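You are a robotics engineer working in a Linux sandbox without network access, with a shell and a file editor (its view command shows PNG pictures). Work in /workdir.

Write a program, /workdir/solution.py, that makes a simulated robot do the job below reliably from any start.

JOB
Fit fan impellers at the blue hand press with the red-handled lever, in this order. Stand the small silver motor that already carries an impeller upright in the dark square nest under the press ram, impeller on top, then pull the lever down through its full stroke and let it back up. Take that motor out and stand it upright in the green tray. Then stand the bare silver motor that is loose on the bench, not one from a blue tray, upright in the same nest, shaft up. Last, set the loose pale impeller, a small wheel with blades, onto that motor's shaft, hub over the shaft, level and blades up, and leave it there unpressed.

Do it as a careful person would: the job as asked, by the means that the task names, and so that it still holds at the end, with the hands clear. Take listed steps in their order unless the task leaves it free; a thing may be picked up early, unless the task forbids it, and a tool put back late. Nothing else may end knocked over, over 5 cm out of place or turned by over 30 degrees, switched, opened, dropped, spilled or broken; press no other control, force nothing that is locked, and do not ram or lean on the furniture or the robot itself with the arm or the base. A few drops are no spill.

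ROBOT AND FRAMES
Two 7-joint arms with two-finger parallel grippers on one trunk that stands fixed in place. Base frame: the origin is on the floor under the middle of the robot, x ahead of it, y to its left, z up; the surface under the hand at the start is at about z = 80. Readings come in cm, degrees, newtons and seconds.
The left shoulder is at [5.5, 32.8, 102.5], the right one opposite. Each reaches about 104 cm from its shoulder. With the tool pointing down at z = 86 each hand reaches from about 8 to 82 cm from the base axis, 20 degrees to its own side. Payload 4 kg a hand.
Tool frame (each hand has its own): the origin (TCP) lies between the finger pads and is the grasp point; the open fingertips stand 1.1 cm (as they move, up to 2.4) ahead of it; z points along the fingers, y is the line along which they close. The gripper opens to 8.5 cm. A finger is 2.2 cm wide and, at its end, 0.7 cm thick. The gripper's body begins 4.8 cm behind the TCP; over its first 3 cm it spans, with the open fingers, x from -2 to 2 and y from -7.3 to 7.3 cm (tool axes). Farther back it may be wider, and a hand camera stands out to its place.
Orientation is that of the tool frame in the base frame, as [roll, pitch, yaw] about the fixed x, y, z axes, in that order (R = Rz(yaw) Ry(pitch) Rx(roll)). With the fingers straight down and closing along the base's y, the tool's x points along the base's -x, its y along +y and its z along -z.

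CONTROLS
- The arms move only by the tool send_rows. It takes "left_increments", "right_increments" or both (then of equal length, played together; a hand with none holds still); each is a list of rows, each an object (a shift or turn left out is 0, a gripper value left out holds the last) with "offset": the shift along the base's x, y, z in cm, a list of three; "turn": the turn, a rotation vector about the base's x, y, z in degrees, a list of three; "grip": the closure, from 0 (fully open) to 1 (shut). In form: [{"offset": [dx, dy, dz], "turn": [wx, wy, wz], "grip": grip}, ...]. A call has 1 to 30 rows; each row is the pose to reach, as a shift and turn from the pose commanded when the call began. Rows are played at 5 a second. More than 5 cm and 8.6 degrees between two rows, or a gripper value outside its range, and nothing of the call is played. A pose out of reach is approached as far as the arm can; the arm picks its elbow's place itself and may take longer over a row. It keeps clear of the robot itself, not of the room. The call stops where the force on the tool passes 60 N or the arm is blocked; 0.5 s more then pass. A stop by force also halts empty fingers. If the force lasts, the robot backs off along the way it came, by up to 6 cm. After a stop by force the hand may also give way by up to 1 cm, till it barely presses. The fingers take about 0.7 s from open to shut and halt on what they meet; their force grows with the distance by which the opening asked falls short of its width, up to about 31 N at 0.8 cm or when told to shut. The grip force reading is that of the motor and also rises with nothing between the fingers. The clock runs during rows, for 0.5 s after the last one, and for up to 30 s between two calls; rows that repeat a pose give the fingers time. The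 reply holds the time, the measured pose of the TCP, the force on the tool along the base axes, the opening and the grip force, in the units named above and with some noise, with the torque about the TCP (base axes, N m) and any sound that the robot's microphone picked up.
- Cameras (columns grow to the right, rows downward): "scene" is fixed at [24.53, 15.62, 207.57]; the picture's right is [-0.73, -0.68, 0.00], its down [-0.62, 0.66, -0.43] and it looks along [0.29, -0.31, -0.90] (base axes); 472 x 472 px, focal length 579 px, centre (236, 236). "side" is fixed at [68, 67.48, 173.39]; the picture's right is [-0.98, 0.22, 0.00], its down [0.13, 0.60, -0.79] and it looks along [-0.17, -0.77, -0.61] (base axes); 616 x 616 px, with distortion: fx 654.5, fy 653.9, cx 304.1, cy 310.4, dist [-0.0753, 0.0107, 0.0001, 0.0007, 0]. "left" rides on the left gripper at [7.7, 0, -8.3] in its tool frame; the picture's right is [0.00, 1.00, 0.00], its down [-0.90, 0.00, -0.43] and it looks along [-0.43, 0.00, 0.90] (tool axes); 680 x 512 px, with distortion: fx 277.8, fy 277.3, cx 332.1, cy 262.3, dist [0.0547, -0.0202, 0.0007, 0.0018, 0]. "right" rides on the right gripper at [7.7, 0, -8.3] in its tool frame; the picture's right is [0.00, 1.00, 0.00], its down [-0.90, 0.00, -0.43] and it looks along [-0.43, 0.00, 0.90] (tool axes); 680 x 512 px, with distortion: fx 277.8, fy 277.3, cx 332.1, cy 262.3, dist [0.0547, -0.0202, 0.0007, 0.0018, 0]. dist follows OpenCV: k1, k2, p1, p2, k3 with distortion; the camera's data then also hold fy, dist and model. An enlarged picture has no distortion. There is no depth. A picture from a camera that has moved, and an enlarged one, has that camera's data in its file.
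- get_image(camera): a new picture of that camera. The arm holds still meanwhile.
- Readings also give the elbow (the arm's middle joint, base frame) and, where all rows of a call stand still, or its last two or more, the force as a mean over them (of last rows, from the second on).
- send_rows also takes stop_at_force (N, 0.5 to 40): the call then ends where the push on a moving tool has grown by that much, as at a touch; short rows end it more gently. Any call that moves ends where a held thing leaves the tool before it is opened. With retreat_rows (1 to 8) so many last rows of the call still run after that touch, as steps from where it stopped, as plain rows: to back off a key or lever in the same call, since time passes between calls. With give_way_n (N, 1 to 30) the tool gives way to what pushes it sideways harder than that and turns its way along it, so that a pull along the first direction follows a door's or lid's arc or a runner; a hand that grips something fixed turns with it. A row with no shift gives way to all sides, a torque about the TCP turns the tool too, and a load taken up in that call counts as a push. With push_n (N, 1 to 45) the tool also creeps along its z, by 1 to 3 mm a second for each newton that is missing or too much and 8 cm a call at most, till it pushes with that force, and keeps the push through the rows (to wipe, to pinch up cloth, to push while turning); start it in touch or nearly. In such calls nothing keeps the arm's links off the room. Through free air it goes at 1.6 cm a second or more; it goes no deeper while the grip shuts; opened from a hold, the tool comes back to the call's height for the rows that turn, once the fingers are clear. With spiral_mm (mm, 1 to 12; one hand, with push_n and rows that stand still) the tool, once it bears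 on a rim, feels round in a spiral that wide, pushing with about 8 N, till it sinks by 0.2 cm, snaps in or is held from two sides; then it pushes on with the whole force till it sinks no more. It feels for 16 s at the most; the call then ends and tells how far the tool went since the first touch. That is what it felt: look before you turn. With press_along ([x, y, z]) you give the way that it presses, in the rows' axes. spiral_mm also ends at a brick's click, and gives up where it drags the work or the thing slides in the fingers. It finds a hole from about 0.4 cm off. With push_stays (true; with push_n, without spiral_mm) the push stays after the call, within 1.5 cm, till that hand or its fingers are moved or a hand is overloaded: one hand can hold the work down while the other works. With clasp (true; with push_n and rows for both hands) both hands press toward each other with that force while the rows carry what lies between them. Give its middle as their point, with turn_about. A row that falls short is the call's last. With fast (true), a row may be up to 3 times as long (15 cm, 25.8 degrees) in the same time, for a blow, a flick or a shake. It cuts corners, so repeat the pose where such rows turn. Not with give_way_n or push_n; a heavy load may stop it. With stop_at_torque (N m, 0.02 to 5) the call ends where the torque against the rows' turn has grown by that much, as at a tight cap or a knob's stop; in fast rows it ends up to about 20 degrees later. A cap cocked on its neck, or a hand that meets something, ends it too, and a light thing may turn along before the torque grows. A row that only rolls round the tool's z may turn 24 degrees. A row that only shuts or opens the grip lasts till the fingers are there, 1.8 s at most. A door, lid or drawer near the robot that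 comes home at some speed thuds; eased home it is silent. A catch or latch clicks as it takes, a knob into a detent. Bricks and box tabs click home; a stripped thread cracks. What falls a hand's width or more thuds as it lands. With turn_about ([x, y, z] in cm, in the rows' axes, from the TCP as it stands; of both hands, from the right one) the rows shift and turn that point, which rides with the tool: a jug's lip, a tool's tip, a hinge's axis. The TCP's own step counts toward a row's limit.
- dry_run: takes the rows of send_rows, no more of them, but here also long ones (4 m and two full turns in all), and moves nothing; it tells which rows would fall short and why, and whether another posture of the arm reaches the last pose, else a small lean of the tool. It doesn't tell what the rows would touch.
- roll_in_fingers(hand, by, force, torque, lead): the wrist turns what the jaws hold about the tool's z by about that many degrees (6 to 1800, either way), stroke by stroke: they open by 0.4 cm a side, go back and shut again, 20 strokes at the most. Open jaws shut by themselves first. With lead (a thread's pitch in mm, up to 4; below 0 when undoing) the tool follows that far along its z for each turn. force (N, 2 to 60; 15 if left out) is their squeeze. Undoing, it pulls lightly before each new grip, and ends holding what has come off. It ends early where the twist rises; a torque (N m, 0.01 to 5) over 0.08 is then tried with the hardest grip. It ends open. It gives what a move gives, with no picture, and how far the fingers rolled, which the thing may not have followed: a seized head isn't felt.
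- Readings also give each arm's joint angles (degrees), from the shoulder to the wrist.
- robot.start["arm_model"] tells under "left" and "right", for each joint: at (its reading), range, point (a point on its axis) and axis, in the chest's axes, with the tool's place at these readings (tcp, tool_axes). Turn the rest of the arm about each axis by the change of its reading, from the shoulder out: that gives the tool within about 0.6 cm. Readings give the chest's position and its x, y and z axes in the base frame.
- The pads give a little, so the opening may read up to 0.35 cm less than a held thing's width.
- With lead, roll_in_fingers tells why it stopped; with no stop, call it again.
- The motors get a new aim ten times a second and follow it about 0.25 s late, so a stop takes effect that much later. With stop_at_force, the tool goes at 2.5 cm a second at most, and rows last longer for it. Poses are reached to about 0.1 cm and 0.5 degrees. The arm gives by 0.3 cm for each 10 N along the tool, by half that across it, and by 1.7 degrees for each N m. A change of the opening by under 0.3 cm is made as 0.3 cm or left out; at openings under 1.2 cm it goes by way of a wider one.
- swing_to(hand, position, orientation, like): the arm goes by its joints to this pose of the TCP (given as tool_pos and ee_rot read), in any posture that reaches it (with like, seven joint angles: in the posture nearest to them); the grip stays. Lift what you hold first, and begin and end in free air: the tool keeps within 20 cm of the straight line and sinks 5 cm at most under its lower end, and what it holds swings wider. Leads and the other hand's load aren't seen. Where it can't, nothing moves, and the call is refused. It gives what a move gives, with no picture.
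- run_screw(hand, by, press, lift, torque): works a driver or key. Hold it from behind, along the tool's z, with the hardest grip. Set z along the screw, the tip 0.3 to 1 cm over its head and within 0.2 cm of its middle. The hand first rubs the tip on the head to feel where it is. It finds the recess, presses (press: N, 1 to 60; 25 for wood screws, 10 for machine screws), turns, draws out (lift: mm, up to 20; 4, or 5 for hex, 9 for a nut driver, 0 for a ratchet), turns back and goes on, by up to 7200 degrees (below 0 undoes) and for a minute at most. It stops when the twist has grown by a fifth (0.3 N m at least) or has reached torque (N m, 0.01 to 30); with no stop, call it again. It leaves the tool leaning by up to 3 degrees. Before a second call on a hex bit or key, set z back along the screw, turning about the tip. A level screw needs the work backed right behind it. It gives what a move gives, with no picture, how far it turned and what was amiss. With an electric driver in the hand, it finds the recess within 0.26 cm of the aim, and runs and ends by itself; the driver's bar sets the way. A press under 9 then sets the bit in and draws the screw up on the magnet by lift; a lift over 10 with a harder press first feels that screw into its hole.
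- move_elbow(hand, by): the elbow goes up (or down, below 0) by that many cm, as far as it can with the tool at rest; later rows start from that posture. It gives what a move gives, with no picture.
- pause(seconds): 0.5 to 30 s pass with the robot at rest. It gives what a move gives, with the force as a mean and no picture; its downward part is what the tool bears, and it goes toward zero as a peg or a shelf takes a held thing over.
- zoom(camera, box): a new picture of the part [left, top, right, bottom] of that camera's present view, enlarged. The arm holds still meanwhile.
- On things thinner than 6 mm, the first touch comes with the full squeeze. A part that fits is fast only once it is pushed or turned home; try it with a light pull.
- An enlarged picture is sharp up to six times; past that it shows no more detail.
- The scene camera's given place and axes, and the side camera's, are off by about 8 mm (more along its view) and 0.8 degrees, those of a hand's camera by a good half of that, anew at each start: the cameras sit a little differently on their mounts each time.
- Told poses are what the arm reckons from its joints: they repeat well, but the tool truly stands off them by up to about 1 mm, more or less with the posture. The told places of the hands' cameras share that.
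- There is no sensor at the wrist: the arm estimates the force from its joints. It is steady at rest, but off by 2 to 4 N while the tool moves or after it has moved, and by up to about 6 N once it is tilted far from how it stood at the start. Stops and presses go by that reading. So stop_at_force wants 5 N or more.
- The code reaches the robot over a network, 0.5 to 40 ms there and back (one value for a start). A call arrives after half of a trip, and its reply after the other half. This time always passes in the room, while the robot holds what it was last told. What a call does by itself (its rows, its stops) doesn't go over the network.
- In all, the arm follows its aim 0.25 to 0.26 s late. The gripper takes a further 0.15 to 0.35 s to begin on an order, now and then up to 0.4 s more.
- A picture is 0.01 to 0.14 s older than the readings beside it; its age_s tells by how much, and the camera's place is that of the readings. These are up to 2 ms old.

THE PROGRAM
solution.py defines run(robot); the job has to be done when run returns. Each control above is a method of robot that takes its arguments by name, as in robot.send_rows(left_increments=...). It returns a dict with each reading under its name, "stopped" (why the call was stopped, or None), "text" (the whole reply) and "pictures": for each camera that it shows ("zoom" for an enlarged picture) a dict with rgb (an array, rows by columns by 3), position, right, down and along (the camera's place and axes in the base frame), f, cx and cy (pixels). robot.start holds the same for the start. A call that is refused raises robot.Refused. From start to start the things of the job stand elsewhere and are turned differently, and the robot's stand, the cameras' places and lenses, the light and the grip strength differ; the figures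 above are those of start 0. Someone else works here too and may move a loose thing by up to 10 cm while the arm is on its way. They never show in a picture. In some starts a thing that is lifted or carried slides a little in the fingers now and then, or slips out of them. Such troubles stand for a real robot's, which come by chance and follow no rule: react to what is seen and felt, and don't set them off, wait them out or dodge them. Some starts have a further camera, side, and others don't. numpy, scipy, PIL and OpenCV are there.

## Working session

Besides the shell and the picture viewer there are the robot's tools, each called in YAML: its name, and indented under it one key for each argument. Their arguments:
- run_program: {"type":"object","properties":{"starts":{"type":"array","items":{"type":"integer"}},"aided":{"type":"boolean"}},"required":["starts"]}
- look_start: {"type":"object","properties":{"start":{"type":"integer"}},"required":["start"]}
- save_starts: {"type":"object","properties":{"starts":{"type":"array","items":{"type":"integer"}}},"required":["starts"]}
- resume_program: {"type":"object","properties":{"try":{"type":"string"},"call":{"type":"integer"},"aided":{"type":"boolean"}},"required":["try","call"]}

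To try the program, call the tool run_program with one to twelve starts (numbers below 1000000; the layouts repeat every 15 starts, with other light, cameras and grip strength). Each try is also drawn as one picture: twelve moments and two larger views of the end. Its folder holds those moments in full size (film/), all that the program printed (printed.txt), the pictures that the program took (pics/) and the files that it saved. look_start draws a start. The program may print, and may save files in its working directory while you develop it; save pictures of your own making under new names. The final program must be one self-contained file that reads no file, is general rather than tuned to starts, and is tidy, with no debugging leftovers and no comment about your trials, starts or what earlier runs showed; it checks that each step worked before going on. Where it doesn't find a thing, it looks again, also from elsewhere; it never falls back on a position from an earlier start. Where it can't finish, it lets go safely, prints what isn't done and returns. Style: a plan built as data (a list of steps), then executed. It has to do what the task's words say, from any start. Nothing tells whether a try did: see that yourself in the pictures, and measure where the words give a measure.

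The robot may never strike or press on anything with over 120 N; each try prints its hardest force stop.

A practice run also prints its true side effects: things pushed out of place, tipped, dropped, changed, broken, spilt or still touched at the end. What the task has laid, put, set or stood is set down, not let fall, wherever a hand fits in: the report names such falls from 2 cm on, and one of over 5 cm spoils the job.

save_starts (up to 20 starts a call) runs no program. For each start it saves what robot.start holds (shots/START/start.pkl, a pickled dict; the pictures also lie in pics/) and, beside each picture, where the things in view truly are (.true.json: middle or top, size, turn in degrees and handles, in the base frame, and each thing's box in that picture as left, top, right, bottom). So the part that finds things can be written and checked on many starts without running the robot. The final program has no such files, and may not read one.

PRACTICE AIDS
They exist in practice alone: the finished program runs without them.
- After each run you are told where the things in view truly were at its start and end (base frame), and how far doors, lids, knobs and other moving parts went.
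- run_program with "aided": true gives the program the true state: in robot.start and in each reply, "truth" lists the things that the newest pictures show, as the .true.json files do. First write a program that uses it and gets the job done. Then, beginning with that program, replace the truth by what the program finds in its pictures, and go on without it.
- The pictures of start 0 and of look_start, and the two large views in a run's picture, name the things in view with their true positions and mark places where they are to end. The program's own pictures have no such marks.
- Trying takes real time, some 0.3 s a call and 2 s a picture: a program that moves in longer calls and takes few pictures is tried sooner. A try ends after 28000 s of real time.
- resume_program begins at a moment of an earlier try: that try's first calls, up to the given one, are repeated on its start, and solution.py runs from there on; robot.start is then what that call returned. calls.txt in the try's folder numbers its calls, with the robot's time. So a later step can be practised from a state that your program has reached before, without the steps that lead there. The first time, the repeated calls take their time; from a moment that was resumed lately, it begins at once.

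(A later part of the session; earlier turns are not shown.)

```bash
cd /workdir; cat > summ.py <<'E'
import json,glob,pickle,sys
import numpy as np
def truth(s):
    T={}
    for f in glob.glob(f'shots/{s}/pics/*.true.json'):
        for t in json.load(open(f))['things']:
            k=t['name']+('_top' if 'top' in t else '')
            T[k]=t
    return T
if __name__=='__main__':
  for s in range(15):
    T=truth(s); d=pickle.load(open(f'shots/{s}/start.pkl','rb'))
    print('---',s,list(d['pictures']),d['left_tool_pos'],d['right_tool_pos'],d['chest position'])
    for k in sorted(T):
        t=T[k]
        if 'tester' in k and 'ram' not in k: continue
        print('  ',k,{a:b for a,b in t.items() if a not in('name','box','moves')})
E
python3 summ.py
```

```text
--- 0 ['scene', 'right', 'left', 'side'] [37.33, 33.52, 112.94] [37.34, -33.56, 112.94] [0.01, -0.0, 102.48]
   arbor press lever {'centre': [74.5, -3.0, 116.3], 'handles': [[76.3, -3.0, 122.1]], 'axis': [0.0, -1.0, 0.0], 'pivot': [71.0, -3.0, 104.9], 'now': -0.0, 'shut_open': [0.0, 100.0]}
   arbor press nest_top {'top': [68.0, 3.0, 83.8], 'size': [4.2, 4.2], 'yaw': -90.0}
   arbor press ram {'centre': [68.0, 3.0, 106.5], 'axis': [0.0, 0.0, -1.0], 'now': -0.0, 'shut_open': [0.0, 6.0]}
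   motor tester ram {'centre': [70.0, -30.0, 103.9], 'axis': [0.0, 0.0, -1.0], 'now': 0.0, 'shut_open': [0.0, 8.5]}
   motor with loose impeller {'centre': [56.9, 0.5, 82.6], 'size': [2.8, 2.8, 5.3], 'yaw': 3.0, 'tilt': 0, 'foot_top_z': [80.0, 85.3]}
   passed tray {'centre': [49.2, -45.5, 81.5], 'size': [24.0, 17.0, 3.0], 'yaw': -92.0, 'tilt': 0, 'foot_top_z': [80.0, 83.0]}
   passed tray_top {'top': [49.2, -45.5, 80.4], 'size': [22.8, 15.8], 'yaw': -92.0}
   unchecked impeller {'centre': [40.6, -13.8, 80.8], 'size': [5.2, 5.2, 1.6], 'yaw': 82.0, 'tilt': 0, 'foot_top_z': [80.0, 81.5]}
   untested small motor {'centre': [47.2, -18.0, 82.6], 'size': [2.8, 2.8, 5.3], 'yaw': 145.0, 'tilt': 0, 'foot_top_z': [80.0, 85.3]}
--- 1 ['scene', 'right', 'left', 'side'] [37.41, 33.54, 112.97] [37.3, -33.55, 112.86] [-0.02, 0.02, 102.49]
   arbor press lever {'centre': [74.5, 2.0, 116.3], 'handles': [[76.3, 2.0, 122.1]], 'axis': [0.0, -1.0, 0.0], 'pivot': [71.0, 2.0, 104.9], 'now': -0.0, 'shut_open': [0.0, 100.0]}
   arbor press nest_top {'top': [68.0, 8.0, 83.8], 'size': [4.2, 4.2], 'yaw': -90.0}
   arbor press ram {'centre': [68.0, 8.0, 106.5], 'axis': [0.0, 0.0, -1.0], 'now': -0.0, 'shut_open': [0.0, 6.0]}
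   impeller {'centre': [65.6, 19.3, 85.5], 'axis': [0.0, 0.0, -1.0], 'now': 0.0, 'shut_open': [0.0, 0.5]}
   motor reject tray {'centre': [40.0, -48.1, 82.5], 'size': [20.0, 14.0, 5.0], 'yaw': 0.0, 'tilt': 0, 'foot_top_z': [80.0, 85.0]}
   motor tester ram {'centre': [70.0, -25.0, 103.9], 'axis': [0.0, 0.0, -1.0], 'now': 0.0, 'shut_open': [0.0, 8.5]}
   motor with loose impeller {'centre': [65.6, 19.3, 82.6], 'size': [2.8, 2.8, 5.3], 'yaw': 137.0, 'tilt': 0, 'foot_top_z': [80.0, 85.3]}
   passed tray {'centre': [37.9, -22.1, 81.5], 'size': [24.0, 17.0, 3.0], 'yaw': 90.0, 'tilt': 0, 'foot_top_z': [80.0, 83.0]}
   passed tray_top {'top': [37.9, -22.1, 80.4], 'size': [22.8, 15.8], 'yaw': 90.0}
   unchecked impeller {'centre': [39.9, -3.9, 80.8], 'size': [5.2, 5.2, 1.6], 'yaw': -77.0, 'tilt': 0, 'foot_top_z': [80.0, 81.5]}
   untested small motor {'centre': [51.5, 6.1, 82.6], 'size': [2.8, 2.8, 5.3], 'yaw': 90.0, 'tilt': 0, 'foot_top_z': [80.0, 85.3]}
--- 2 ['scene', 'right', 'left', 'side'] [37.36, 33.48, 112.87] [37.34, -33.51, 112.93] [-0.0, -0.0, 102.5]
   arbor press lever {'centre': [74.5, -3.0, 116.3], 'handles': [[76.3, -3.0, 122.1]], 'axis': [0.0, -1.0, 0.0], 'pivot': [71.0, -3.0, 104.9], 'now': -0.0, 'shut_open': [0.0, 100.0]}
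   arbor press nest_top {'top': [68.0, 3.0, 83.8], 'size': [4.2, 4.2], 'yaw': -90.0}
   arbor press ram {'centre': [68.0, 3.0, 106.5], 'axis': [0.0, 0.0, -1.0], 'now': -0.0, 'shut_open': [0.0, 6.0]}
   impeller {'centre': [56.8, 9.9, 85.5], 'axis': [0.0, 0.0, -1.0], 'now': 0.0, 'shut_open': [0.0, 0.5]}
   motor tester ram {'centre': [70.0, -30.0, 103.9], 'axis': [0.0, 0.0, -1.0], 'now': 0.0, 'shut_open': [0.0, 8.5]}
   motor with loose impeller {'centre': [56.8, 9.9, 82.6], 'size': [2.8, 2.8, 5.3], 'yaw': 165.0, 'tilt': 0, 'foot_top_z': [80.0, 85.3]}
   passed tray {'centre': [50.0, -42.3, 81.5], 'size': [24.0, 17.0, 3.0], 'yaw': -102.0, 'tilt': 0, 'foot_top_z': [80.0, 83.0]}
   passed tray_top {'top': [50.0, -42.3, 80.4], 'size': [22.8, 15.8], 'yaw': -102.0}
   unchecked impeller {'centre': [50.0, -22.0, 80.8], 'size': [5.2, 5.2, 1.6], 'yaw': -64.0, 'tilt': 0, 'foot_top_z': [80.0, 81.5]}
   untested small motor {'centre': [64.5, -7.0, 82.6], 'size': [2.8, 2.8, 5.3], 'yaw': 7.0, 'tilt': 0, 'foot_top_z': [80.0, 85.3]}
--- 3 ['scene', 'right', 'left', 'side'] [37.36, 33.61, 112.92] [37.35, -33.53, 112.94] [0.01, 0.01, 102.47]
   arbor press lever {'centre': [74.5, 2.0, 116.3], 'handles': [[76.3, 2.0, 122.1]], 'axis': [0.0, -1.0, 0.0], 'pivot': [71.0, 2.0, 104.9], 'now': -0.0, 'shut_open': [0.0, 100.0]}
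   arbor press nest_top {'top': [68.0, 8.0, 83.8], 'size': [4.2, 4.2], 'yaw': -90.0}
   arbor press ram {'centre': [68.0, 8.0, 106.5], 'axis': [0.0, 0.0, -1.0], 'now': -0.0, 'shut_open': [0.0, 6.0]}
   impeller {'centre': [51.6, 8.8, 85.5], 'axis': [0.0, 0.0, -1.0], 'now': 0.0, 'shut_open': [0.0, 0.5]}
   motor reject tray {'centre': [40.0, -51.1, 82.5], 'size': [20.0, 14.0, 5.0], 'yaw': 0.0, 'tilt': 0, 'foot_top_z': [80.0, 85.0]}
   motor tester ram {'centre': [70.0, -25.0, 103.9], 'axis': [0.0, 0.0, -1.0], 'now': 0.0, 'shut_open': [0.0, 8.5]}
   motor with loose impeller {'centre': [51.6, 8.8, 82.6], 'size': [2.8, 2.8, 5.3], 'yaw': -58.0, 'tilt': 0, 'foot_top_z': [80.0, 85.3]}
   passed tray {'centre': [39.9, -24.6, 81.5], 'size': [24.0, 17.0, 3.0], 'yaw': -136.0, 'tilt': 0, 'foot_top_z': [80.0, 83.0]}
   passed tray_top {'top': [39.9, -24.6, 80.4], 'size': [22.8, 15.8], 'yaw': -136.0}
   unchecked impeller {'centre': [45.3, -3.3, 80.8], 'size': [5.2, 5.2, 1.6], 'yaw': 5.0, 'tilt': 0, 'foot_top_z': [80.0, 81.5]}
   untested small motor {'centre': [44.6, 20.5, 82.6], 'size': [2.8, 2.8, 5.3], 'yaw': 142.0, 'tilt': 0, 'foot_top_z': [80.0, 85.3]}
--- 4 ['scene', 'right', 'left', 'side'] [37.31, 33.59, 112.94] [37.41, -33.52, 112.95] [-0.01, -0.0, 102.46]
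   arbor press lever {'centre': [74.5, 2.0, 116.3], 'handles': [[76.3, 2.0, 122.1]], 'axis': [0.0, -1.0, 0.0], 'pivot': [71.0, 2.0, 104.9], 'now': -0.0, 'shut_open': [0.0, 100.0]}
   arbor press nest_top {'top': [68.0, 8.0, 83.8], 'size': [4.2, 4.2], 'yaw': -90.0}
   arbor press ram {'centre': [68.0, 8.0, 106.5], 'axis': [0.0, 0.0, -1.0], 'now': -0.0, 'shut_open': [0.0, 6.0]}
   impeller {'centre': [59.3, 27.4, 85.5], 'axis': [0.0, 0.0, -1.0], 'now': 0.0, 'shut_open': [0.0, 0.5]}
   motor reject tray {'centre': [40.0, -47.8, 82.5], 'size': [20.0, 14.0, 5.0], 'yaw': 0.0, 'tilt': 0, 'foot_top_z': [80.0, 85.0]}
   motor tester ram {'centre': [70.0, -25.0, 103.9], 'axis': [0.0, 0.0, -1.0], 'now': 0.0, 'shut_open': [0.0, 8.5]}
   motor with loose impeller {'centre': [59.3, 27.4, 82.6], 'size': [2.8, 2.8, 5.3], 'yaw': 174.0, 'tilt': 0, 'foot_top_z': [80.0, 85.3]}
   passed tray {'centre': [35.1, -25.1, 81.5], 'size': [24.0, 17.0, 3.0], 'yaw': 153.0, 'tilt': 0, 'foot_top_z': [80.0, 83.0]}
   passed tray_top {'top': [35.1, -25.1, 80.4], 'size': [22.8, 15.8], 'yaw': 153.0}
   unchecked impeller {'centre': [50.0, -0.7, 80.8], 'size': [5.2, 5.2, 1.6], 'yaw': 171.0, 'tilt': 0, 'foot_top_z': [80.0, 81.5]}
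   untested small motor {'centre': [43.4, -8.0, 82.6], 'size': [2.8, 2.8, 5.3], 'yaw': -25.0, 'tilt': 0, 'foot_top_z': [80.0, 85.3]}
--- 5 ['scene', 'right', 'left', 'side'] [37.39, 33.61, 112.9] [37.38, -33.53, 112.93] [-0.01, 0.0, 102.48]
   arbor press lever {'centre': [79.5, 7.0, 116.3], 'handles': [[81.3, 7.0, 122.1]], 'axis': [0.0, -1.0, 0.0], 'pivot': [76.0, 7.0, 104.9], 'now': -0.0, 'shut_open': [0.0, 100.0]}
   arbor press nest_top {'top': [73.0, 13.0, 83.8], 'size': [4.2, 4.2], 'yaw': -90.0}
   arbor press ram {'centre': [73.0, 13.0, 106.5], 'axis': [0.0, 0.0, -1.0], 'now': -0.0, 'shut_open': [0.0, 6.0]}
   impeller {'centre': [60.0, 19.8, 85.5], 'axis': [0.0, 0.0, -1.0], 'now': 0.0, 'shut_open': [0.0, 0.5]}
   motor reject tray {'centre': [45.0, -44.3, 82.5], 'size': [20.0, 14.0, 5.0], 'yaw': 0.0, 'tilt': 0, 'foot_top_z': [80.0, 85.0]}
   motor tester ram {'centre': [75.0, -20.0, 103.9], 'axis': [0.0, 0.0, -1.0], 'now': 0.0, 'shut_open': [0.0, 8.5]}
   motor with loose impeller {'centre': [60.0, 19.8, 82.6], 'size': [2.8, 2.8, 5.3], 'yaw': -91.0, 'tilt': 0, 'foot_top_z': [80.0, 85.3]}
   passed tray {'centre': [36.9, -6.4, 81.5], 'size': [24.0, 17.0, 3.0], 'yaw': 83.0, 'tilt': 0, 'foot_top_z': [80.0, 83.0]}
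   passed tray_top {'top': [36.9, -6.4, 80.4], 'size': [22.8, 15.8], 'yaw': 83.0}
   unchecked impeller {'centre': [54.9, -0.2, 80.8], 'size': [5.2, 5.2, 1.6], 'yaw': 118.0, 'tilt': 0, 'foot_top_z': [80.0, 81.5]}
   untested small motor {'centre': [40.8, 12.5, 82.6], 'size': [2.8, 2.8, 5.3], 'yaw': 114.0, 'tilt': 0, 'foot_top_z': [80.0, 85.3]}
--- 6 ['scene', 'right', 'left', 'side'] [37.36, 33.55, 112.9] [37.36, -33.57, 112.93] [0.01, 0.0, 102.48]
   arbor press lever {'centre': [74.5, 2.0, 116.3], 'handles': [[76.3, 2.0, 122.1]], 'axis': [0.0, -1.0, 0.0], 'pivot': [71.0, 2.0, 104.9], 'now': -0.0, 'shut_open': [0.0, 100.0]}
   arbor press nest_top {'top': [68.0, 8.0, 83.8], 'size': [4.2, 4.2], 'yaw': -90.0}
   arbor press ram {'centre': [68.0, 8.0, 106.5], 'axis': [0.0, 0.0, -1.0], 'now': -0.0, 'shut_open': [0.0, 6.0]}
   impeller {'centre': [55.2, 13.2, 85.5], 'axis': [0.0, 0.0, -1.0], 'now': 0.0, 'shut_open': [0.0, 0.5]}
   motor reject tray {'centre': [40.0, -64.3, 82.5], 'size': [20.0, 14.0, 5.0], 'yaw': 0.0, 'tilt': 0, 'foot_top_z': [80.0, 85.0]}
   motor tester ram {'centre': [70.0, -25.0, 103.9], 'axis': [0.0, 0.0, -1.0], 'now': 0.0, 'shut_open': [0.0, 8.5]}
   motor with loose impeller {'centre': [55.2, 13.2, 82.6], 'size': [2.8, 2.8, 5.3], 'yaw': -124.0, 'tilt': 0, 'foot_top_z': [80.0, 85.3]}
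   passed tray {'centre': [43.4, -40.5, 81.5], 'size': [24.0, 17.0, 3.0], 'yaw': -118.0, 'tilt': 0, 'foot_top_z': [80.0, 83.0]}
   passed tray_top {'top': [43.4, -40.5, 80.4], 'size': [22.8, 15.8], 'yaw': -118.0}
   unchecked impeller {'centre': [44.8, -15.0, 80.8], 'size': [5.2, 5.2, 1.6], 'yaw': -134.0, 'tilt': 0, 'foot_top_z': [80.0, 81.5]}
   untested small motor {'centre': [45.5, -2.4, 82.6], 'size': [2.8, 2.8, 5.3], 'yaw': 126.0, 'tilt': 0, 'foot_top_z': [80.0, 85.3]}
--- 7 ['scene', 'right', 'left', 'side'] [37.39, 33.55, 112.9] [37.37, -33.53, 112.91] [0.01, 0.0, 102.46]
   arbor press lever {'centre': [79.5, 7.0, 116.3], 'handles': [[81.3, 7.0, 122.1]], 'axis': [0.0, -1.0, 0.0], 'pivot': [76.0, 7.0, 104.9], 'now': -0.0, 'shut_open': [0.0, 100.0]}
   arbor press nest_top {'top': [73.0, 13.0, 83.8], 'size': [4.2, 4.2], 'yaw': -90.0}
   arbor press ram {'centre': [73.0, 13.0, 106.5], 'axis': [0.0, 0.0, -1.0], 'now': -0.0, 'shut_open': [0.0, 6.0]}
   impeller {'centre': [59.3, 14.0, 85.5], 'axis': [0.0, 0.0, -1.0], 'now': 0.0, 'shut_open': [0.0, 0.5]}
   motor reject tray {'centre': [45.0, -41.9, 82.5], 'size': [20.0, 14.0, 5.0], 'yaw': 0.0, 'tilt': 0, 'foot_top_z': [80.0, 85.0]}
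   motor tester ram {'centre': [75.0, -20.0, 103.9], 'axis': [0.0, 0.0, -1.0], 'now': 0.0, 'shut_open': [0.0, 8.5]}
   motor with loose impeller {'centre': [59.3, 14.0, 82.6], 'size': [2.8, 2.8, 5.3], 'yaw': 149.0, 'tilt': 0, 'foot_top_z': [80.0, 85.3]}
   passed tray {'centre': [43.7, -15.3, 81.5], 'size': [24.0, 17.0, 3.0], 'yaw': 135.0, 'tilt': 0, 'foot_top_z': [80.0, 83.0]}
   passed tray_top {'top': [43.7, -15.3, 80.4], 'size': [22.8, 15.8], 'yaw': 135.0}
   unchecked impeller {'centre': [46.5, 4.6, 80.8], 'size': [5.2, 5.2, 1.6], 'yaw': -154.0, 'tilt': 0, 'foot_top_z': [80.0, 81.5]}
   untested small motor {'centre': [66.4, -2.2, 82.6], 'size': [2.8, 2.8, 5.3], 'yaw': -148.0, 'tilt': 0, 'foot_top_z': [80.0, 85.3]}
--- 8 ['scene', 'right', 'left', 'side'] [37.36, 33.59, 112.92] [37.32, -33.58, 112.95] [-0.02, -0.01, 102.49]
   arbor press lever {'centre': [84.5, 2.0, 116.3], 'handles': [[86.3, 2.0, 122.1]], 'axis': [0.0, -1.0, 0.0], 'pivot': [81.0, 2.0, 104.9], 'now': -0.0, 'shut_open': [0.0, 100.0]}
   arbor press nest_top {'top': [78.0, 8.0, 83.8], 'size': [4.2, 4.2], 'yaw': -90.0}
   impeller {'centre': [56.9, 25.3, 85.5], 'axis': [0.0, 0.0, -1.0], 'now': 0.0, 'shut_open': [0.0, 0.5]}
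   motor reject tray {'centre': [50.0, -45.7, 82.5], 'size': [20.0, 14.0, 5.0], 'yaw': 0.0, 'tilt': 0, 'foot_top_z': [80.0, 85.0]}
   motor tester ram {'centre': [80.0, -25.0, 103.9], 'axis': [0.0, 0.0, -1.0], 'now': 0.0, 'shut_open': [0.0, 8.5]}
   motor with loose impeller {'centre': [56.9, 25.3, 82.6], 'size': [2.8, 2.8, 5.3], 'yaw': 25.0, 'tilt': 0, 'foot_top_z': [80.0, 85.3]}
   passed tray {'centre': [45.7, -22.9, 81.5], 'size': [24.0, 17.0, 3.0], 'yaw': 111.0, 'tilt': 0, 'foot_top_z': [80.0, 83.0]}
   passed tray_top {'top': [45.7, -22.9, 80.4], 'size': [22.8, 15.8], 'yaw': 111.0}
   unchecked impeller {'centre': [49.9, -2.2, 80.8], 'size': [5.2, 5.2, 1.6], 'yaw': -107.0, 'tilt': 0, 'foot_top_z': [80.0, 81.5]}
   untested small motor {'centre': [66.0, -7.3, 82.6], 'size': [2.8, 2.8, 5.3], 'yaw': -16.0, 'tilt': 0, 'foot_top_z': [80.0, 85.3]}
--- 9 ['scene', 'right', 'left', 'side'] [37.35, 33.56, 112.95] [37.36, -33.61, 112.89] [0.01, -0.0, 102.48]
   arbor press lever {'centre': [79.5, 17.0, 116.3], 'handles': [[81.3, 17.0, 122.1]], 'axis': [0.0, -1.0, 0.0], 'pivot': [76.0, 17.0, 104.9], 'now': -0.0, 'shut_open': [0.0, 100.0]}
   arbor press nest_top {'top': [73.0, 23.0, 83.8], 'size': [4.2, 4.2], 'yaw': -90.0}
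   arbor press ram {'centre': [73.0, 23.0, 106.5], 'axis': [0.0, 0.0, -1.0], 'now': -0.0, 'shut_open': [0.0, 6.0]}
   impeller {'centre': [65.9, 39.8, 85.5], 'axis': [0.0, 0.0, -1.0], 'now': 0.0, 'shut_open': [0.0, 0.5]}
   impeller balancer power switch {'centre': [56.5, -56.0, 84.0], 'handles': [[56.1, -56.0, 84.0]], 'axis': [1.0, 0.0, 0.0], 'pivot': [58.0, -56.0, 84.0], 'now': 0.0, 'shut_open': [0.0, 70.0]}
   motor reject tray {'centre': [45.0, -50.3, 82.5], 'size': [20.0, 14.0, 5.0], 'yaw': 0.0, 'tilt': 0, 'foot_top_z': [80.0, 85.0]}
   motor with loose impeller {'centre': [65.9, 39.8, 82.6], 'size': [2.8, 2.8, 5.3], 'yaw': 89.0, 'tilt': 0, 'foot_top_z': [80.0, 85.3]}
   passed tray {'centre': [58.1, -25.7, 81.5], 'size': [24.0, 17.0, 3.0], 'yaw': -22.0, 'tilt': 0, 'foot_top_z': [80.0, 83.0]}
   passed tray_top {'top': [58.1, -25.7, 80.4], 'size': [22.8, 15.8], 'yaw': -22.0}
   unchecked impeller {'centre': [48.7, 13.7, 80.8], 'size': [5.2, 5.2, 1.6], 'yaw': 11.0, 'tilt': 0, 'foot_top_z': [80.0, 81.5]}
   untested small motor {'centre': [58.6, 11.6, 82.6], 'size': [2.8, 2.8, 5.3], 'yaw': 174.0, 'tilt': 0, 'foot_top_z': [80.0, 85.3]}
--- 10 ['scene', 'right', 'left', 'side'] [37.34, 33.5, 112.91] [37.37, -33.53, 112.92] [-0.01, 0.01, 102.49]
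   arbor press lever {'centre': [74.5, 2.0, 116.3], 'handles': [[76.3, 2.0, 122.1]], 'axis': [0.0, -1.0, 0.0], 'pivot': [71.0, 2.0, 104.9], 'now': -0.0, 'shut_open': [0.0, 100.0]}
   arbor press nest_top {'top': [68.0, 8.0, 83.8], 'size': [4.2, 4.2], 'yaw': -90.0}
   arbor press ram {'centre': [68.0, 8.0, 106.5], 'axis': [0.0, 0.0, -1.0], 'now': -0.0, 'shut_open': [0.0, 6.0]}
   impeller {'centre': [53.3, 8.0, 85.5], 'axis': [0.0, 0.0, -1.0], 'now': 0.0, 'shut_open': [0.0, 0.5]}
   motor reject tray {'centre': [40.0, -64.4, 82.5], 'size': [20.0, 14.0, 5.0], 'yaw': 0.0, 'tilt': 0, 'foot_top_z': [80.0, 85.0]}
   motor tester ram {'centre': [70.0, -25.0, 103.9], 'axis': [0.0, 0.0, -1.0], 'now': 0.0, 'shut_open': [0.0, 8.5]}
   motor with loose impeller {'centre': [53.3, 8.0, 82.6], 'size': [2.8, 2.8, 5.3], 'yaw': 56.0, 'tilt': 0, 'foot_top_z': [80.0, 85.3]}
   passed tray {'centre': [49.6, -43.7, 81.5], 'size': [24.0, 17.0, 3.0], 'yaw': -164.0, 'tilt': 0, 'foot_top_z': [80.0, 83.0]}
   passed tray_top {'top': [49.6, -43.7, 80.4], 'size': [22.8, 15.8], 'yaw': -164.0}
   unchecked impeller {'centre': [51.3, -14.2, 80.8], 'size': [5.2, 5.2, 1.6], 'yaw': 22.0, 'tilt': 0, 'foot_top_z': [80.0, 81.5]}
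   untested small motor {'centre': [34.4, -13.2, 82.6], 'size': [2.8, 2.8, 5.3], 'yaw': -100.0, 'tilt': 0, 'foot_top_z': [80.0, 85.3]}
--- 11 ['scene', 'right', 'left', 'side'] [37.37, 33.52, 112.96] [37.42, -33.57, 112.94] [-0.0, -0.01, 102.48]
   arbor press lever {'centre': [74.5, 2.0, 116.3], 'handles': [[76.3, 2.0, 122.1]], 'axis': [0.0, -1.0, 0.0], 'pivot': [71.0, 2.0, 104.9], 'now': -0.0, 'shut_open': [0.0, 100.0]}
   arbor press nest_top {'top': [68.0, 8.0, 83.8], 'size': [4.2, 4.2], 'yaw': -90.0}
   arbor press ram {'centre': [68.0, 8.0, 106.5], 'axis': [0.0, 0.0, -1.0], 'now': -0.0, 'shut_open': [0.0, 6.0]}
   impeller {'centre': [54.9, 22.8, 85.5], 'axis': [0.0, 0.0, -1.0], 'now': 0.0, 'shut_open': [0.0, 0.5]}
   motor reject tray {'centre': [40.0, -47.3, 82.5], 'size': [20.0, 14.0, 5.0], 'yaw': 0.0, 'tilt': 0, 'foot_top_z': [80.0, 85.0]}
   motor tester ram {'centre': [70.0, -25.0, 103.9], 'axis': [0.0, 0.0, -1.0], 'now': 0.0, 'shut_open': [0.0, 8.5]}
   motor with loose impeller {'centre': [54.9, 22.8, 82.6], 'size': [2.8, 2.8, 5.3], 'yaw': 72.0, 'tilt': 0, 'foot_top_z': [80.0, 85.3]}
   passed tray {'centre': [39.5, -21.6, 81.5], 'size': [24.0, 17.0, 3.0], 'yaw': 87.0, 'tilt': 0, 'foot_top_z': [80.0, 83.0]}
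   passed tray_top {'top': [39.5, -21.6, 80.4], 'size': [22.8, 15.8], 'yaw': 87.0}
   unchecked impeller {'centre': [40.7, -1.4, 80.8], 'size': [5.2, 5.2, 1.6], 'yaw': 124.0, 'tilt': 0, 'foot_top_z': [80.0, 81.5]}
   untested small motor {'centre': [54.5, 16.0, 82.6], 'size': [2.8, 2.8, 5.3], 'yaw': -14.0, 'tilt': 0, 'foot_top_z': [80.0, 85.3]}
--- 12 ['scene', 'right', 'left', 'side'] [37.38, 33.52, 112.92] [37.38, -33.55, 112.91] [0.0, -0.01, 102.49]
   arbor press lever {'centre': [74.5, 7.0, 116.3], 'handles': [[76.3, 7.0, 122.1]], 'axis': [0.0, -1.0, 0.0], 'pivot': [71.0, 7.0, 104.9], 'now': -0.0, 'shut_open': [0.0, 100.0]}
   arbor press nest_top {'top': [68.0, 13.0, 83.8], 'size': [4.2, 4.2], 'yaw': -90.0}
   arbor press ram {'centre': [68.0, 13.0, 106.5], 'axis': [0.0, 0.0, -1.0], 'now': -0.0, 'shut_open': [0.0, 6.0]}
   impeller {'centre': [48.7, 25.9, 85.5], 'axis': [0.0, 0.0, -1.0], 'now': 0.0, 'shut_open': [0.0, 0.5]}
   motor reject tray {'centre': [40.0, -46.2, 82.5], 'size': [20.0, 14.0, 5.0], 'yaw': 0.0, 'tilt': 0, 'foot_top_z': [80.0, 85.0]}
   motor tester ram {'centre': [70.0, -20.0, 103.9], 'axis': [0.0, 0.0, -1.0], 'now': 0.0, 'shut_open': [0.0, 8.5]}
   motor with loose impeller {'centre': [48.7, 25.9, 82.6], 'size': [2.8, 2.8, 5.3], 'yaw': 24.0, 'tilt': 0, 'foot_top_z': [80.0, 85.3]}
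   passed tray {'centre': [41.3, -24.1, 81.5], 'size': [24.0, 17.0, 3.0], 'yaw': -95.0, 'tilt': 0, 'foot_top_z': [80.0, 83.0]}
   passed tray_top {'top': [41.3, -24.1, 80.4], 'size': [22.8, 15.8], 'yaw': -95.0}
   unchecked impeller {'centre': [41.4, -5.9, 80.8], 'size': [5.2, 5.2, 1.6], 'yaw': -26.0, 'tilt': 0, 'foot_top_z': [80.0, 81.5]}
   untested small motor {'centre': [51.1, 32.9, 82.6], 'size': [2.8, 2.8, 5.3], 'yaw': -143.0, 'tilt': 0, 'foot_top_z': [80.0, 85.3]}
--- 13 ['scene', 'right', 'left', 'side'] [37.41, 33.56, 112.98] [37.41, -33.56, 112.91] [0.01, -0.0, 102.47]
   arbor press lever {'centre': [84.5, 12.0, 116.3], 'handles': [[86.3, 12.0, 122.1]], 'axis': [0.0, -1.0, 0.0], 'pivot': [81.0, 12.0, 104.9], 'now': -0.0, 'shut_open': [0.0, 100.0]}
   arbor press nest_top {'top': [78.0, 18.0, 83.8], 'size': [4.2, 4.2], 'yaw': -90.0}
   arbor press ram {'centre': [78.0, 18.0, 106.5], 'axis': [0.0, 0.0, -1.0], 'now': -0.0, 'shut_open': [0.0, 6.0]}
   motor reject tray {'centre': [50.0, -41.2, 82.5], 'size': [20.0, 14.0, 5.0], 'yaw': 0.0, 'tilt': 0, 'foot_top_z': [80.0, 85.0]}
   motor with loose impeller {'centre': [69.9, 17.5, 82.6], 'size': [2.8, 2.8, 5.3], 'yaw': 60.0, 'tilt': 0, 'foot_top_z': [80.0, 85.3]}
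   passed tray {'centre': [46.5, -20.0, 81.5], 'size': [24.0, 17.0, 3.0], 'yaw': -168.0, 'tilt': 0, 'foot_top_z': [80.0, 83.0]}
   passed tray_top {'top': [46.5, -20.0, 80.4], 'size': [22.8, 15.8], 'yaw': -168.0}
   unchecked impeller {'centre': [54.9, 1.1, 80.8], 'size': [5.2, 5.2, 1.6], 'yaw': 97.0, 'tilt': 0, 'foot_top_z': [80.0, 81.5]}
   untested small motor {'centre': [63.2, 6.7, 82.6], 'size': [2.8, 2.8, 5.3], 'yaw': -164.0, 'tilt': 0, 'foot_top_z': [80.0, 85.3]}
--- 14 ['scene', 'right', 'left', 'side'] [37.36, 33.51, 112.95] [37.31, -33.51, 112.86] [-0.01, 0.02, 102.47]
   arbor press lever {'centre': [89.5, 7.0, 116.3], 'handles': [[91.3, 7.0, 122.1]], 'axis': [0.0, -1.0, 0.0], 'pivot': [86.0, 7.0, 104.9], 'now': -0.0, 'shut_open': [0.0, 100.0]}
   arbor press nest_top {'top': [83.0, 13.0, 83.8], 'size': [4.2, 4.2], 'yaw': -90.0}
   impeller {'centre': [66.6, 20.7, 85.5], 'axis': [0.0, 0.0, -1.0], 'now': 0.0, 'shut_open': [0.0, 0.5]}
   motor reject tray {'centre': [58.4, -52.0, 82.5], 'size': [20.0, 14.0, 5.0], 'yaw': 0.0, 'tilt': 0, 'foot_top_z': [80.0, 85.0]}
   motor with loose impeller {'centre': [66.6, 20.7, 82.6], 'size': [2.8, 2.8, 5.3], 'yaw': -122.0, 'tilt': 0, 'foot_top_z': [80.0, 85.3]}
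   passed tray {'centre': [57.6, -26.4, 81.5], 'size': [24.0, 17.0, 3.0], 'yaw': 14.0, 'tilt': 0, 'foot_top_z': [80.0, 83.0]}
   passed tray_top {'top': [57.6, -26.4, 80.4], 'size': [22.8, 15.8], 'yaw': 14.0}
   unchecked impeller {'centre': [54.6, -9.0, 80.8], 'size': [5.2, 5.2, 1.6], 'yaw': 91.0, 'tilt': 0, 'foot_top_z': [80.0, 81.5]}
   untested small motor {'centre': [54.6, 21.7, 82.6], 'size': [2.8, 2.8, 5.3], 'yaw': 120.0, 'tilt': 0, 'foot_top_z': [80.0, 85.3]}
```

```bash
cd /workdir; mkdir -p v; cat > mont.py <<'E'
import pickle,sys
import numpy as np, cv2
def load(s): return pickle.load(open(f'shots/{s}/start.pkl','rb'))
for cam in ['scene','side','left','right']:
    ims=[]
    for s in range(15):
        im=load(s)['pictures'][cam]['rgb'].copy()
        im=cv2.cvtColor(im,cv2.COLOR_RGB2BGR)
        cv2.putText(im,str(s),(10,30),0,1,(0,255,255),2)
        ims.append(im)
    ims.append(ims[0]*0)
    for k in range(2):
        sub=ims[k*8:k*8+8]
        h=max(i.shape[0] for i in sub); w=max(i.shape[1] for i in sub)
        sub=[np.pad(i,((0,h-i.shape[0]),(0,w-i.shape[1]),(0,0))) for i in sub]
        m=np.vstack([np.hstack(sub[:4]),np.hstack(sub[4:])])
        cv2.imwrite(f'v/m_{cam}{k}.png',m)
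for s in range(15):
    P=load(s)['pictures']
    print(s,[(c,P[c]['rgb'].shape[:2],P[c]['f'],np.round(P[c]['position']).tolist()) for c in P])
E
python3 mont.py
```

```text
0 [('scene', (472, 472), 579.1, [25.0, 16.0, 208.0]), ('right', (512, 680), 277.8, [30.0, -34.0, 121.0]), ('left', (512, 680), 277.8, [30.0, 34.0, 121.0]), ('side', (616, 616), 654.5, [68.0, 67.0, 173.0])]
1 [('scene', (472, 472), 504.3, [20.0, -7.0, 204.0]), ('right', (512, 680), 277.8, [30.0, -34.0, 121.0]), ('left', (512, 680), 277.8, [30.0, 34.0, 121.0]), ('side', (616, 616), 583.6, [67.0, 81.0, 163.0])]
2 [('scene', (472, 472), 522.6, [47.0, -48.0, 208.0]), ('right', (512, 680), 277.8, [30.0, -34.0, 121.0]), ('left', (512, 680), 277.8, [30.0, 33.0, 121.0]), ('side', (616, 616), 637.2, [41.0, 64.0, 180.0])]
3 [('scene', (472, 472), 467.8, [19.0, -10.0, 206.0]), ('right', (512, 680), 277.8, [30.0, -34.0, 121.0]), ('left', (512, 680), 277.8, [30.0, 33.0, 121.0]), ('side', (616, 616), 619.3, [67.0, 73.0, 172.0])]
4 [('scene', (472, 472), 502.2, [36.0, -1.0, 212.0]), ('right', (512, 680), 277.8, [30.0, -33.0, 121.0]), ('left', (512, 680), 277.8, [30.0, 34.0, 121.0]), ('side', (616, 616), 551.4, [66.0, 82.0, 164.0])]
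5 [('scene', (472, 472), 410.4, [26.0, 10.0, 201.0]), ('right', (512, 680), 277.8, [30.0, -34.0, 121.0]), ('left', (512, 680), 277.8, [30.0, 34.0, 121.0]), ('side', (616, 616), 597.6, [72.0, 62.0, 176.0])]
6 [('scene', (472, 472), 471.5, [39.0, -38.0, 211.0]), ('right', (512, 680), 277.8, [30.0, -34.0, 121.0]), ('left', (512, 680), 277.8, [30.0, 34.0, 121.0]), ('side', (616, 616), 650.5, [47.0, 64.0, 183.0])]
7 [('scene', (472, 472), 511.7, [23.0, 12.0, 202.0]), ('right', (512, 680), 277.8, [30.0, -34.0, 121.0]), ('left', (512, 680), 277.8, [30.0, 34.0, 121.0]), ('side', (616, 616), 728.3, [51.0, -112.0, 179.0])]
8 [('scene', (472, 472), 503.4, [44.0, -35.0, 205.0]), ('right', (512, 680), 277.8, [30.0, -34.0, 121.0]), ('left', (512, 680), 277.8, [30.0, 34.0, 121.0]), ('side', (616, 616), 760.3, [62.0, 76.0, 222.0])]
9 [('scene', (472, 472), 491.0, [49.0, -25.0, 207.0]), ('right', (512, 680), 277.8, [30.0, -34.0, 121.0]), ('left', (512, 680), 277.8, [30.0, 34.0, 121.0]), ('side', (616, 616), 715.5, [55.0, -87.0, 211.0])]
10 [('scene', (472, 472), 502.6, [25.0, 6.0, 210.0]), ('right', (512, 680), 277.8, [30.0, -34.0, 121.0]), ('left', (512, 680), 277.8, [30.0, 33.0, 121.0]), ('side', (616, 616), 760.3, [44.0, -200.0, 234.0])]
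11 [('scene', (472, 472), 470.8, [23.0, 23.0, 202.0]), ('right', (512, 680), 277.8, [30.0, -33.0, 121.0]), ('left', (512, 680), 277.8, [30.0, 34.0, 121.0]), ('side', (616, 616), 760.3, [56.0, -84.0, 214.0])]
12 [('scene', (472, 472), 511.2, [23.0, 1.0, 206.0]), ('right', (512, 680), 277.8, [30.0, -34.0, 121.0]), ('left', (512, 680), 277.8, [30.0, 34.0, 121.0]), ('side', (616, 616), 660.1, [64.0, -59.0, 189.0])]
13 [('scene', (472, 472), 523.2, [38.0, -1.0, 207.0]), ('right', (512, 680), 277.8, [30.0, -33.0, 121.0]), ('left', (512, 680), 277.8, [30.0, 34.0, 121.0]), ('side', (616, 616), 599.3, [74.0, 57.0, 189.0])]
14 [('scene', (472, 472), 436.2, [38.0, -3.0, 206.0]), ('right', (512, 680), 277.8, [30.0, -33.0, 121.0]), ('left', (512, 680), 277.8, [30.0, 34.0, 121.0]), ('side', (616, 616), 561.5, [52.0, 79.0, 164.0])]
```

View /workdir/v/m_scene0.png

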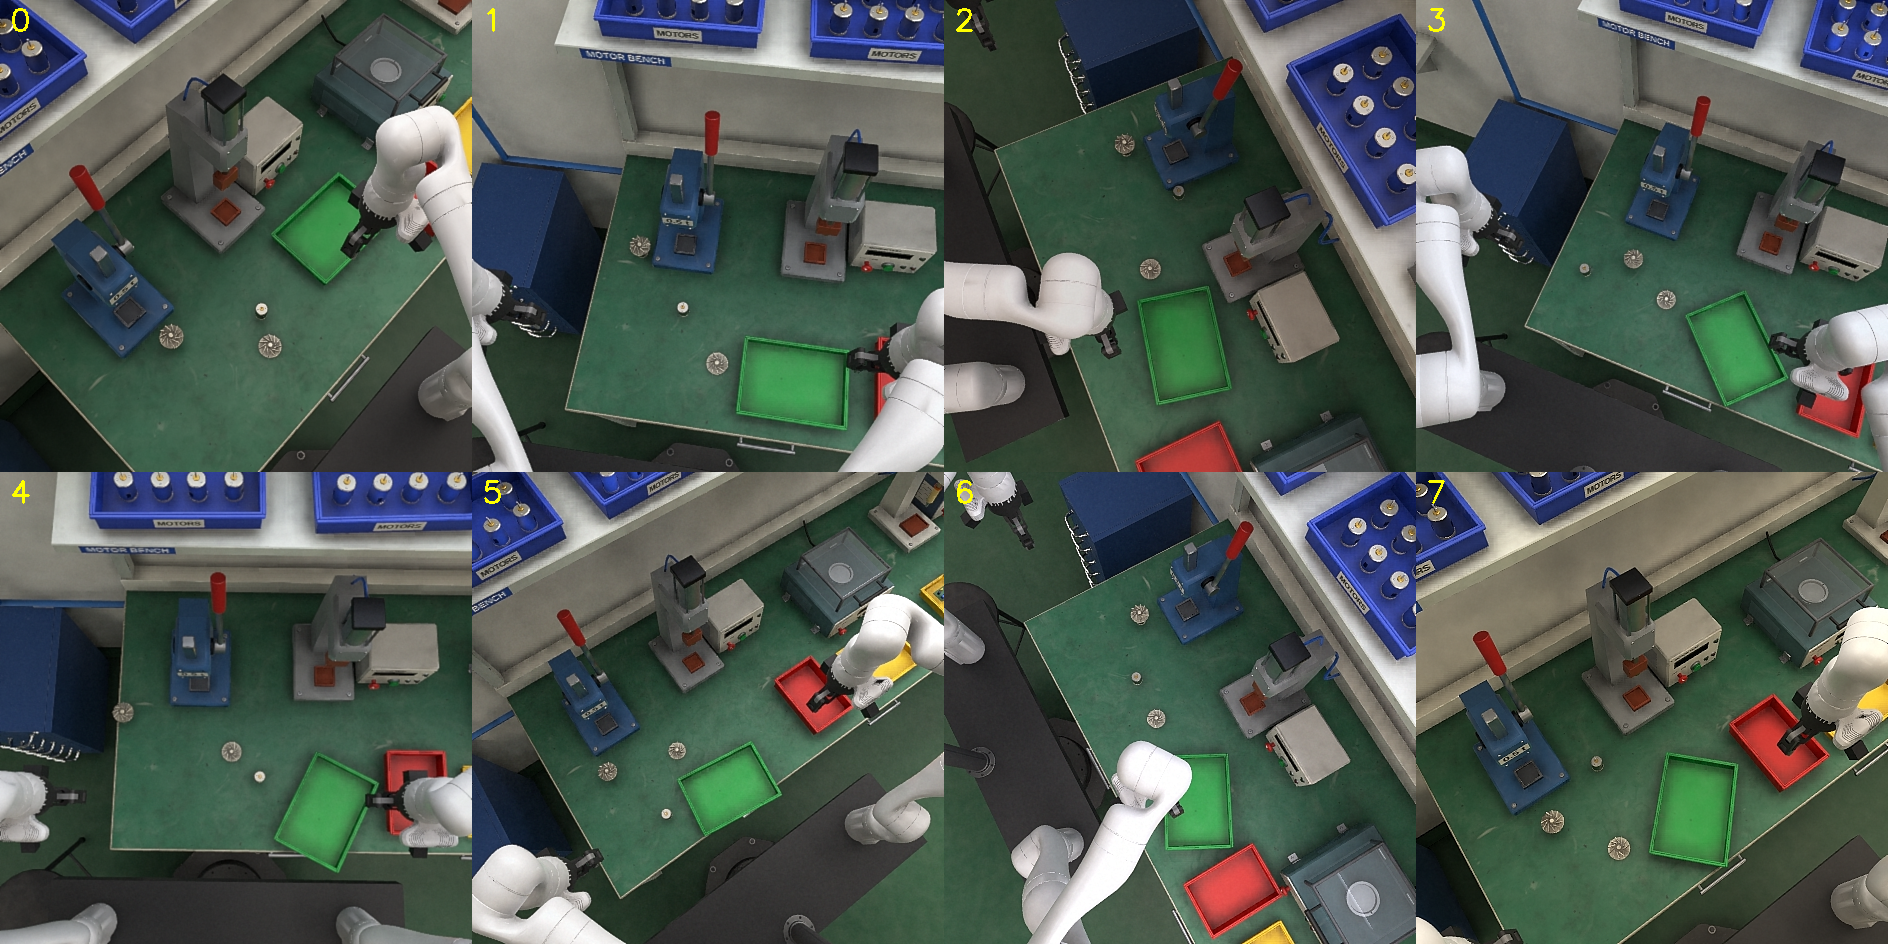

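View /workdir/v/m_scene1.png

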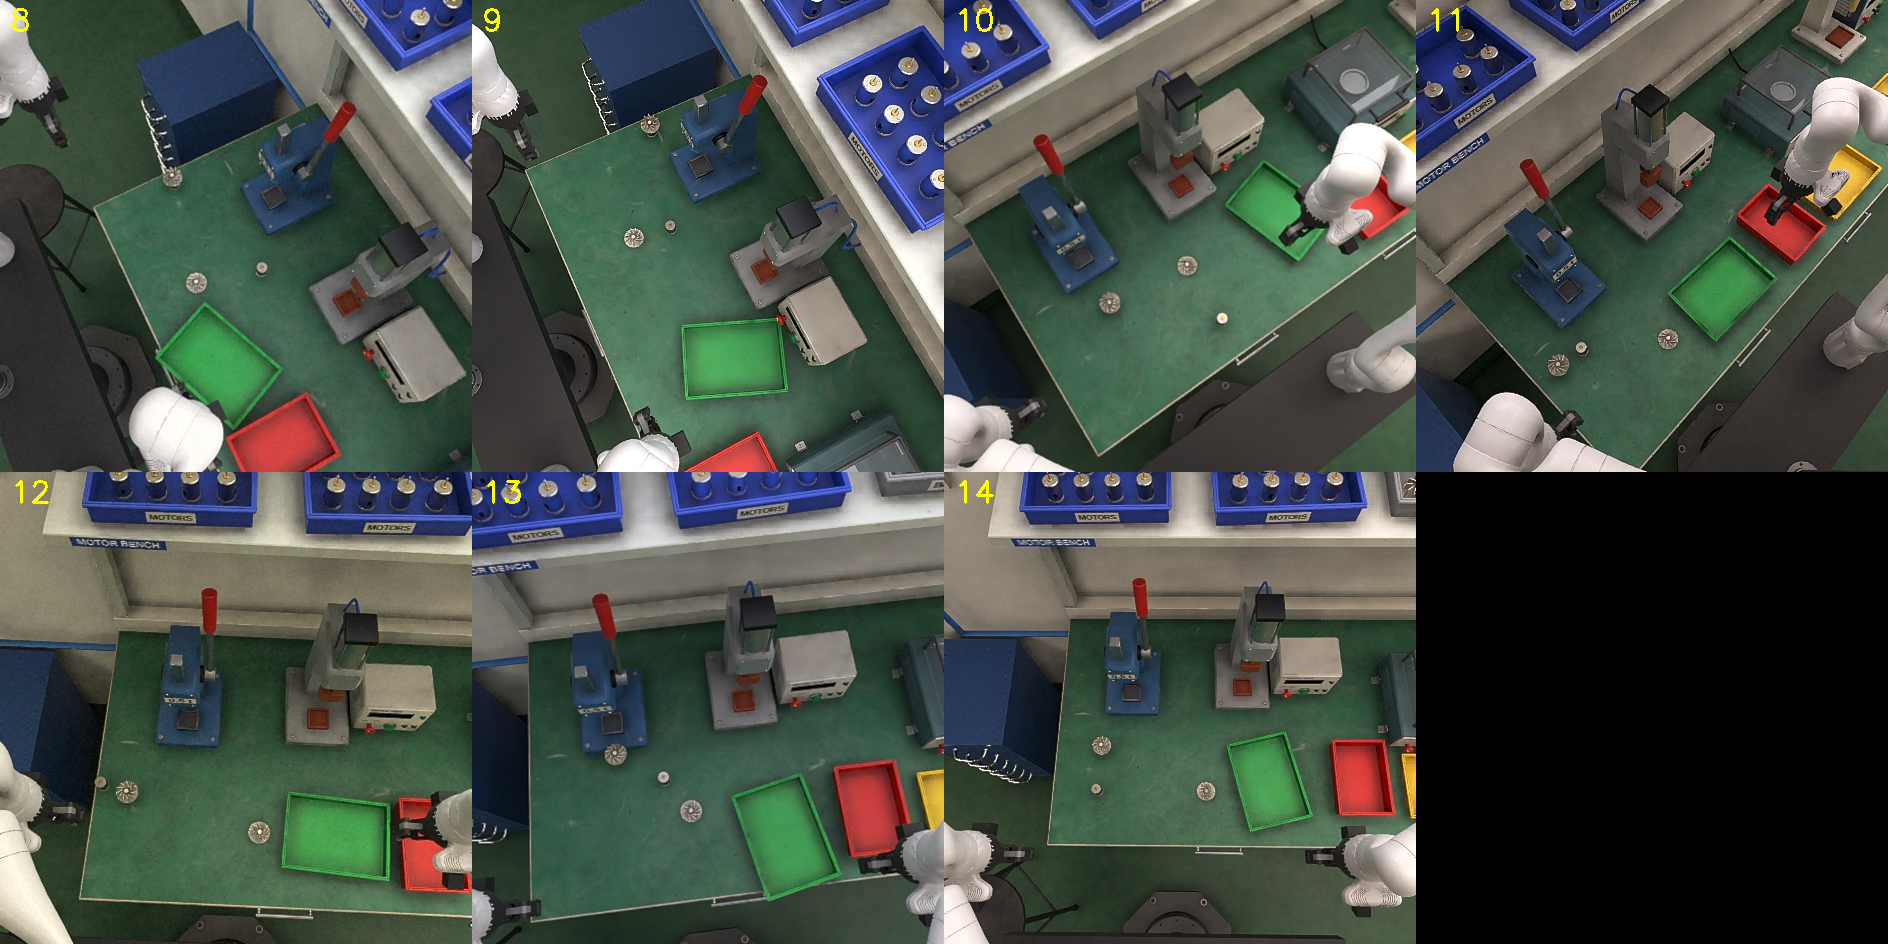

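```bash
cd /workdir; cat > solution.py <<'E'
import numpy as np, cv2
def proj(p,X):
    d=np.array(X,float)-p['position']
    z=d@p['along']
    return p['cx']+p['f']*(d@p['right'])/z, p['cy']+p['f']*(d@p['down'])/z, z
def run(robot):
    T={t['name']+('_top' if 'top' in t else ''):t for t in robot.start['truth']}
    print(robot.start['truth'])
    P=robot.start['pictures']
    for cam in ['side','scene']:
        for X,r in [((72,3,103),26),((68,3,88),10),((56.9,.5,83),6),((47.2,-18,82.6),5),((40.6,-13.8,80.8),5)]:
            u,v,z=proj(P[cam],X)
            h=r*P[cam]['f']/z
            o=robot.zoom(camera=cam,box=[u-h,v-h,u+h,v+h])
            print(o['text']); print({k:(v if k!='rgb' else v.shape) for k,v in o['pictures']['zoom'].items()})
    o=robot.get_image(camera='right')
    print(o.keys(), o['text'])
    o=robot.send_rows(right_increments=[{'offset':[0,2,0]}])
    print(o.keys(), o['text'], o['pictures'].keys())
    o=robot.dry_run(right_increments=[{'offset':[50,30,-20],'turn':[0,-90,0]}])
    print(o)
E
```

```text
(no output)
```

run_program:
  starts: [0]
  aided: true

```text
start 0: the program crashed; ended at 0 s after 1 calls; force stops 0; side effects: none; picture: runs/002_start0/film.png
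truly, at the start (base frame, cm): motor with loose impeller middle [56.9, 0.5, 82.6], turned 3.0 degrees; arbor press nest top [68.0, 3.0, 83.8], turned -90.0 degrees; arbor press lever middle [74.5, -3.0, 116.3], turned to -0.0 degrees (shut 0.0, open 100.0); passed tray top [49.2, -45.5, 80.4], turned -92.0 degrees; untested small motor middle [47.2, -18.0, 82.6], turned 145.0 degrees; unchecked impeller middle [40.6, -13.8, 80.8], turned 82.0 degrees; motor tester ram middle [70.0, -30.0, 103.9], slid to 0.0 (shut 0.0, open 8.5); passed tray middle [49.2, -45.5, 81.5], turned -92.0 degrees; motor tester power switch middle [67.5, -42.7, 84.8], turned to 0.0 degrees (shut 0.0, open 70.0); arbor press ram middle [68.0, 3.0, 106.5], slid to -0.0 (shut 0.0, open 6.0); motor tester start button middle [68.1, -48.0, 84.5], slid to -0.0 (shut 0.0, open 0.4)
truly, at the end (base frame, cm): motor with loose impeller middle [56.9, 0.5, 82.6], turned 3.0 degrees; arbor press nest top [68.0, 3.0, 83.8], turned -90.0 degrees; arbor press lever middle [74.5, -3.0, 116.3], turned to -0.0 degrees (shut 0.0, open 100.0); passed tray top [49.2, -45.5, 80.4], turned -92.0 degrees; untested small motor middle [47.2, -18.0, 82.6], turned 145.0 degrees; unchecked impeller middle [40.6, -13.8, 80.8], turned 82.0 degrees; motor tester ram middle [70.0, -30.0, 103.9], slid to 0.0 (shut 0.0, open 8.5); passed tray middle [49.2, -45.5, 81.5], turned -92.0 degrees; motor tester power switch middle [67.5, -42.7, 84.8], turned to 0.0 degrees (shut 0.0, open 70.0); arbor press ram middle [68.0, 3.0, 106.5], slid to -0.0 (shut 0.0, open 6.0); motor tester start button middle [68.1, -48.0, 84.5], slid to -0.0 (shut 0.0, open 0.4)
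truly, parts that move: arbor press lever turns from 0 (shut) to 100 (open) degrees: -0 at the start, -0 to -0 on the way, -0 at the end; motor tester ram slides from 0 (shut) to 85 (open) mm: 0 at the start, 0 to 0 on the way, 0 at the end; motor tester power switch turns from 0 (shut) to 70 (open) degrees: 0 at the start, 0 to 0 on the way, 0 at the end; arbor press ram slides from 0 (shut) to 60 (open) mm: -0 at the start, -0 to -0 on the way, -0 at the end; motor tester start button slides from 0 (shut) to 4 (open) mm: -0 at the start, -0 to -0 on the way, -0 at the end
[{'name': 'motor with loose impeller', 'centre': [56.9, 0.5, 82.6], 'size': [2.8, 2.8, 5.3], 'yaw': 3.0, 'tilt': 0, 'foot_top_z': [80.0, 85.3]}, {'name': 'arbor press nest', 'top': [68.0, 3.0, 83.8], 'size': [4.2, 4.2], 'yaw': -90.0}, {'name': 'arbor press lever', 'centre': [74.5, -3.0, 116.3], 'handles': [[76.3, -3.0, 122.1]], 'moves': 'turns', 'axis': [0.0, -1.0, 0.0], 'pivot': [71.0, -3.0, 104.9], 'now': -0.0, 'shut_open': [0.0, 100.0]}, {'name': 'passed tray', 'top': [49.2, -45.5, 80.4], 'size': [22.8, 15.8], 'yaw': -92.0}, {'name': 'untested small motor', 'centre': [47.2, -18.0, 82.6], 'size': [2.8, 2.8, 5.3], 'yaw': 145.0, 'tilt': 0, 'foot_top_z': [80.0, 85.3]}, {'name': 'unchecked impeller', 'centre': [40.6, -13.8, 80.8], 'size': [5.2, 5.2, 1.6], 'yaw': 82.0, 'tilt': 0, 'foot_top_z': [80.0, 81.5]}, {'name': 'motor tester ram', 'centre': [70.0, -30.0, 103.9], 'moves': 'slides', 'axis': [0.0, 0.0, -1.0], 'now': 0.0, 'shut_open': [0.0, 8.5]}, {'name': 'passed tray', 'centre': [49.2, -45.5, 81.5], 'size': [24.0, 17.0, 3.0], 'yaw': -92.0, 'tilt': 0, 'foot_top_z': [80.0, 83.0]}, {'name': 'motor tester power switch', 'centre': [67.5, -42.7, 84.8], 'handles': [[67.1, -42.7, 84.8]], 'moves': 'turns', 'axis':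 [1.0, 0.0, 0.0], 'pivot': [69.0, -42.7, 84.8], 'now': 0.0, 'shut_open': [0.0, 70.0]}, {'name': 'arbor press ram', 'centre': [68.0, 3.0, 106.5], 'moves': 'slides', 'axis': [0.0, 0.0, -1.0], 'now': -0.0, 'shut_open': [0.0, 6.0]}, {'name': 'motor tester start button', 'centre': [68.1, -48.0, 84.5], 'handles': [[67.7, -48.0, 84.5]], 'moves': 'slides', 'axis': [1.0, 0.0, 0.0], 'now': -0.0, 'shut_open': [0.0, 0.4]}]
Traceback (most recent call last):
  File "solution.py", line 14, in run
    o=robot.zoom(camera=cam,box=[u-h,v-h,u+h,v+h])
Refused: -7.039303223946661 is not a number from 0 to 616
```

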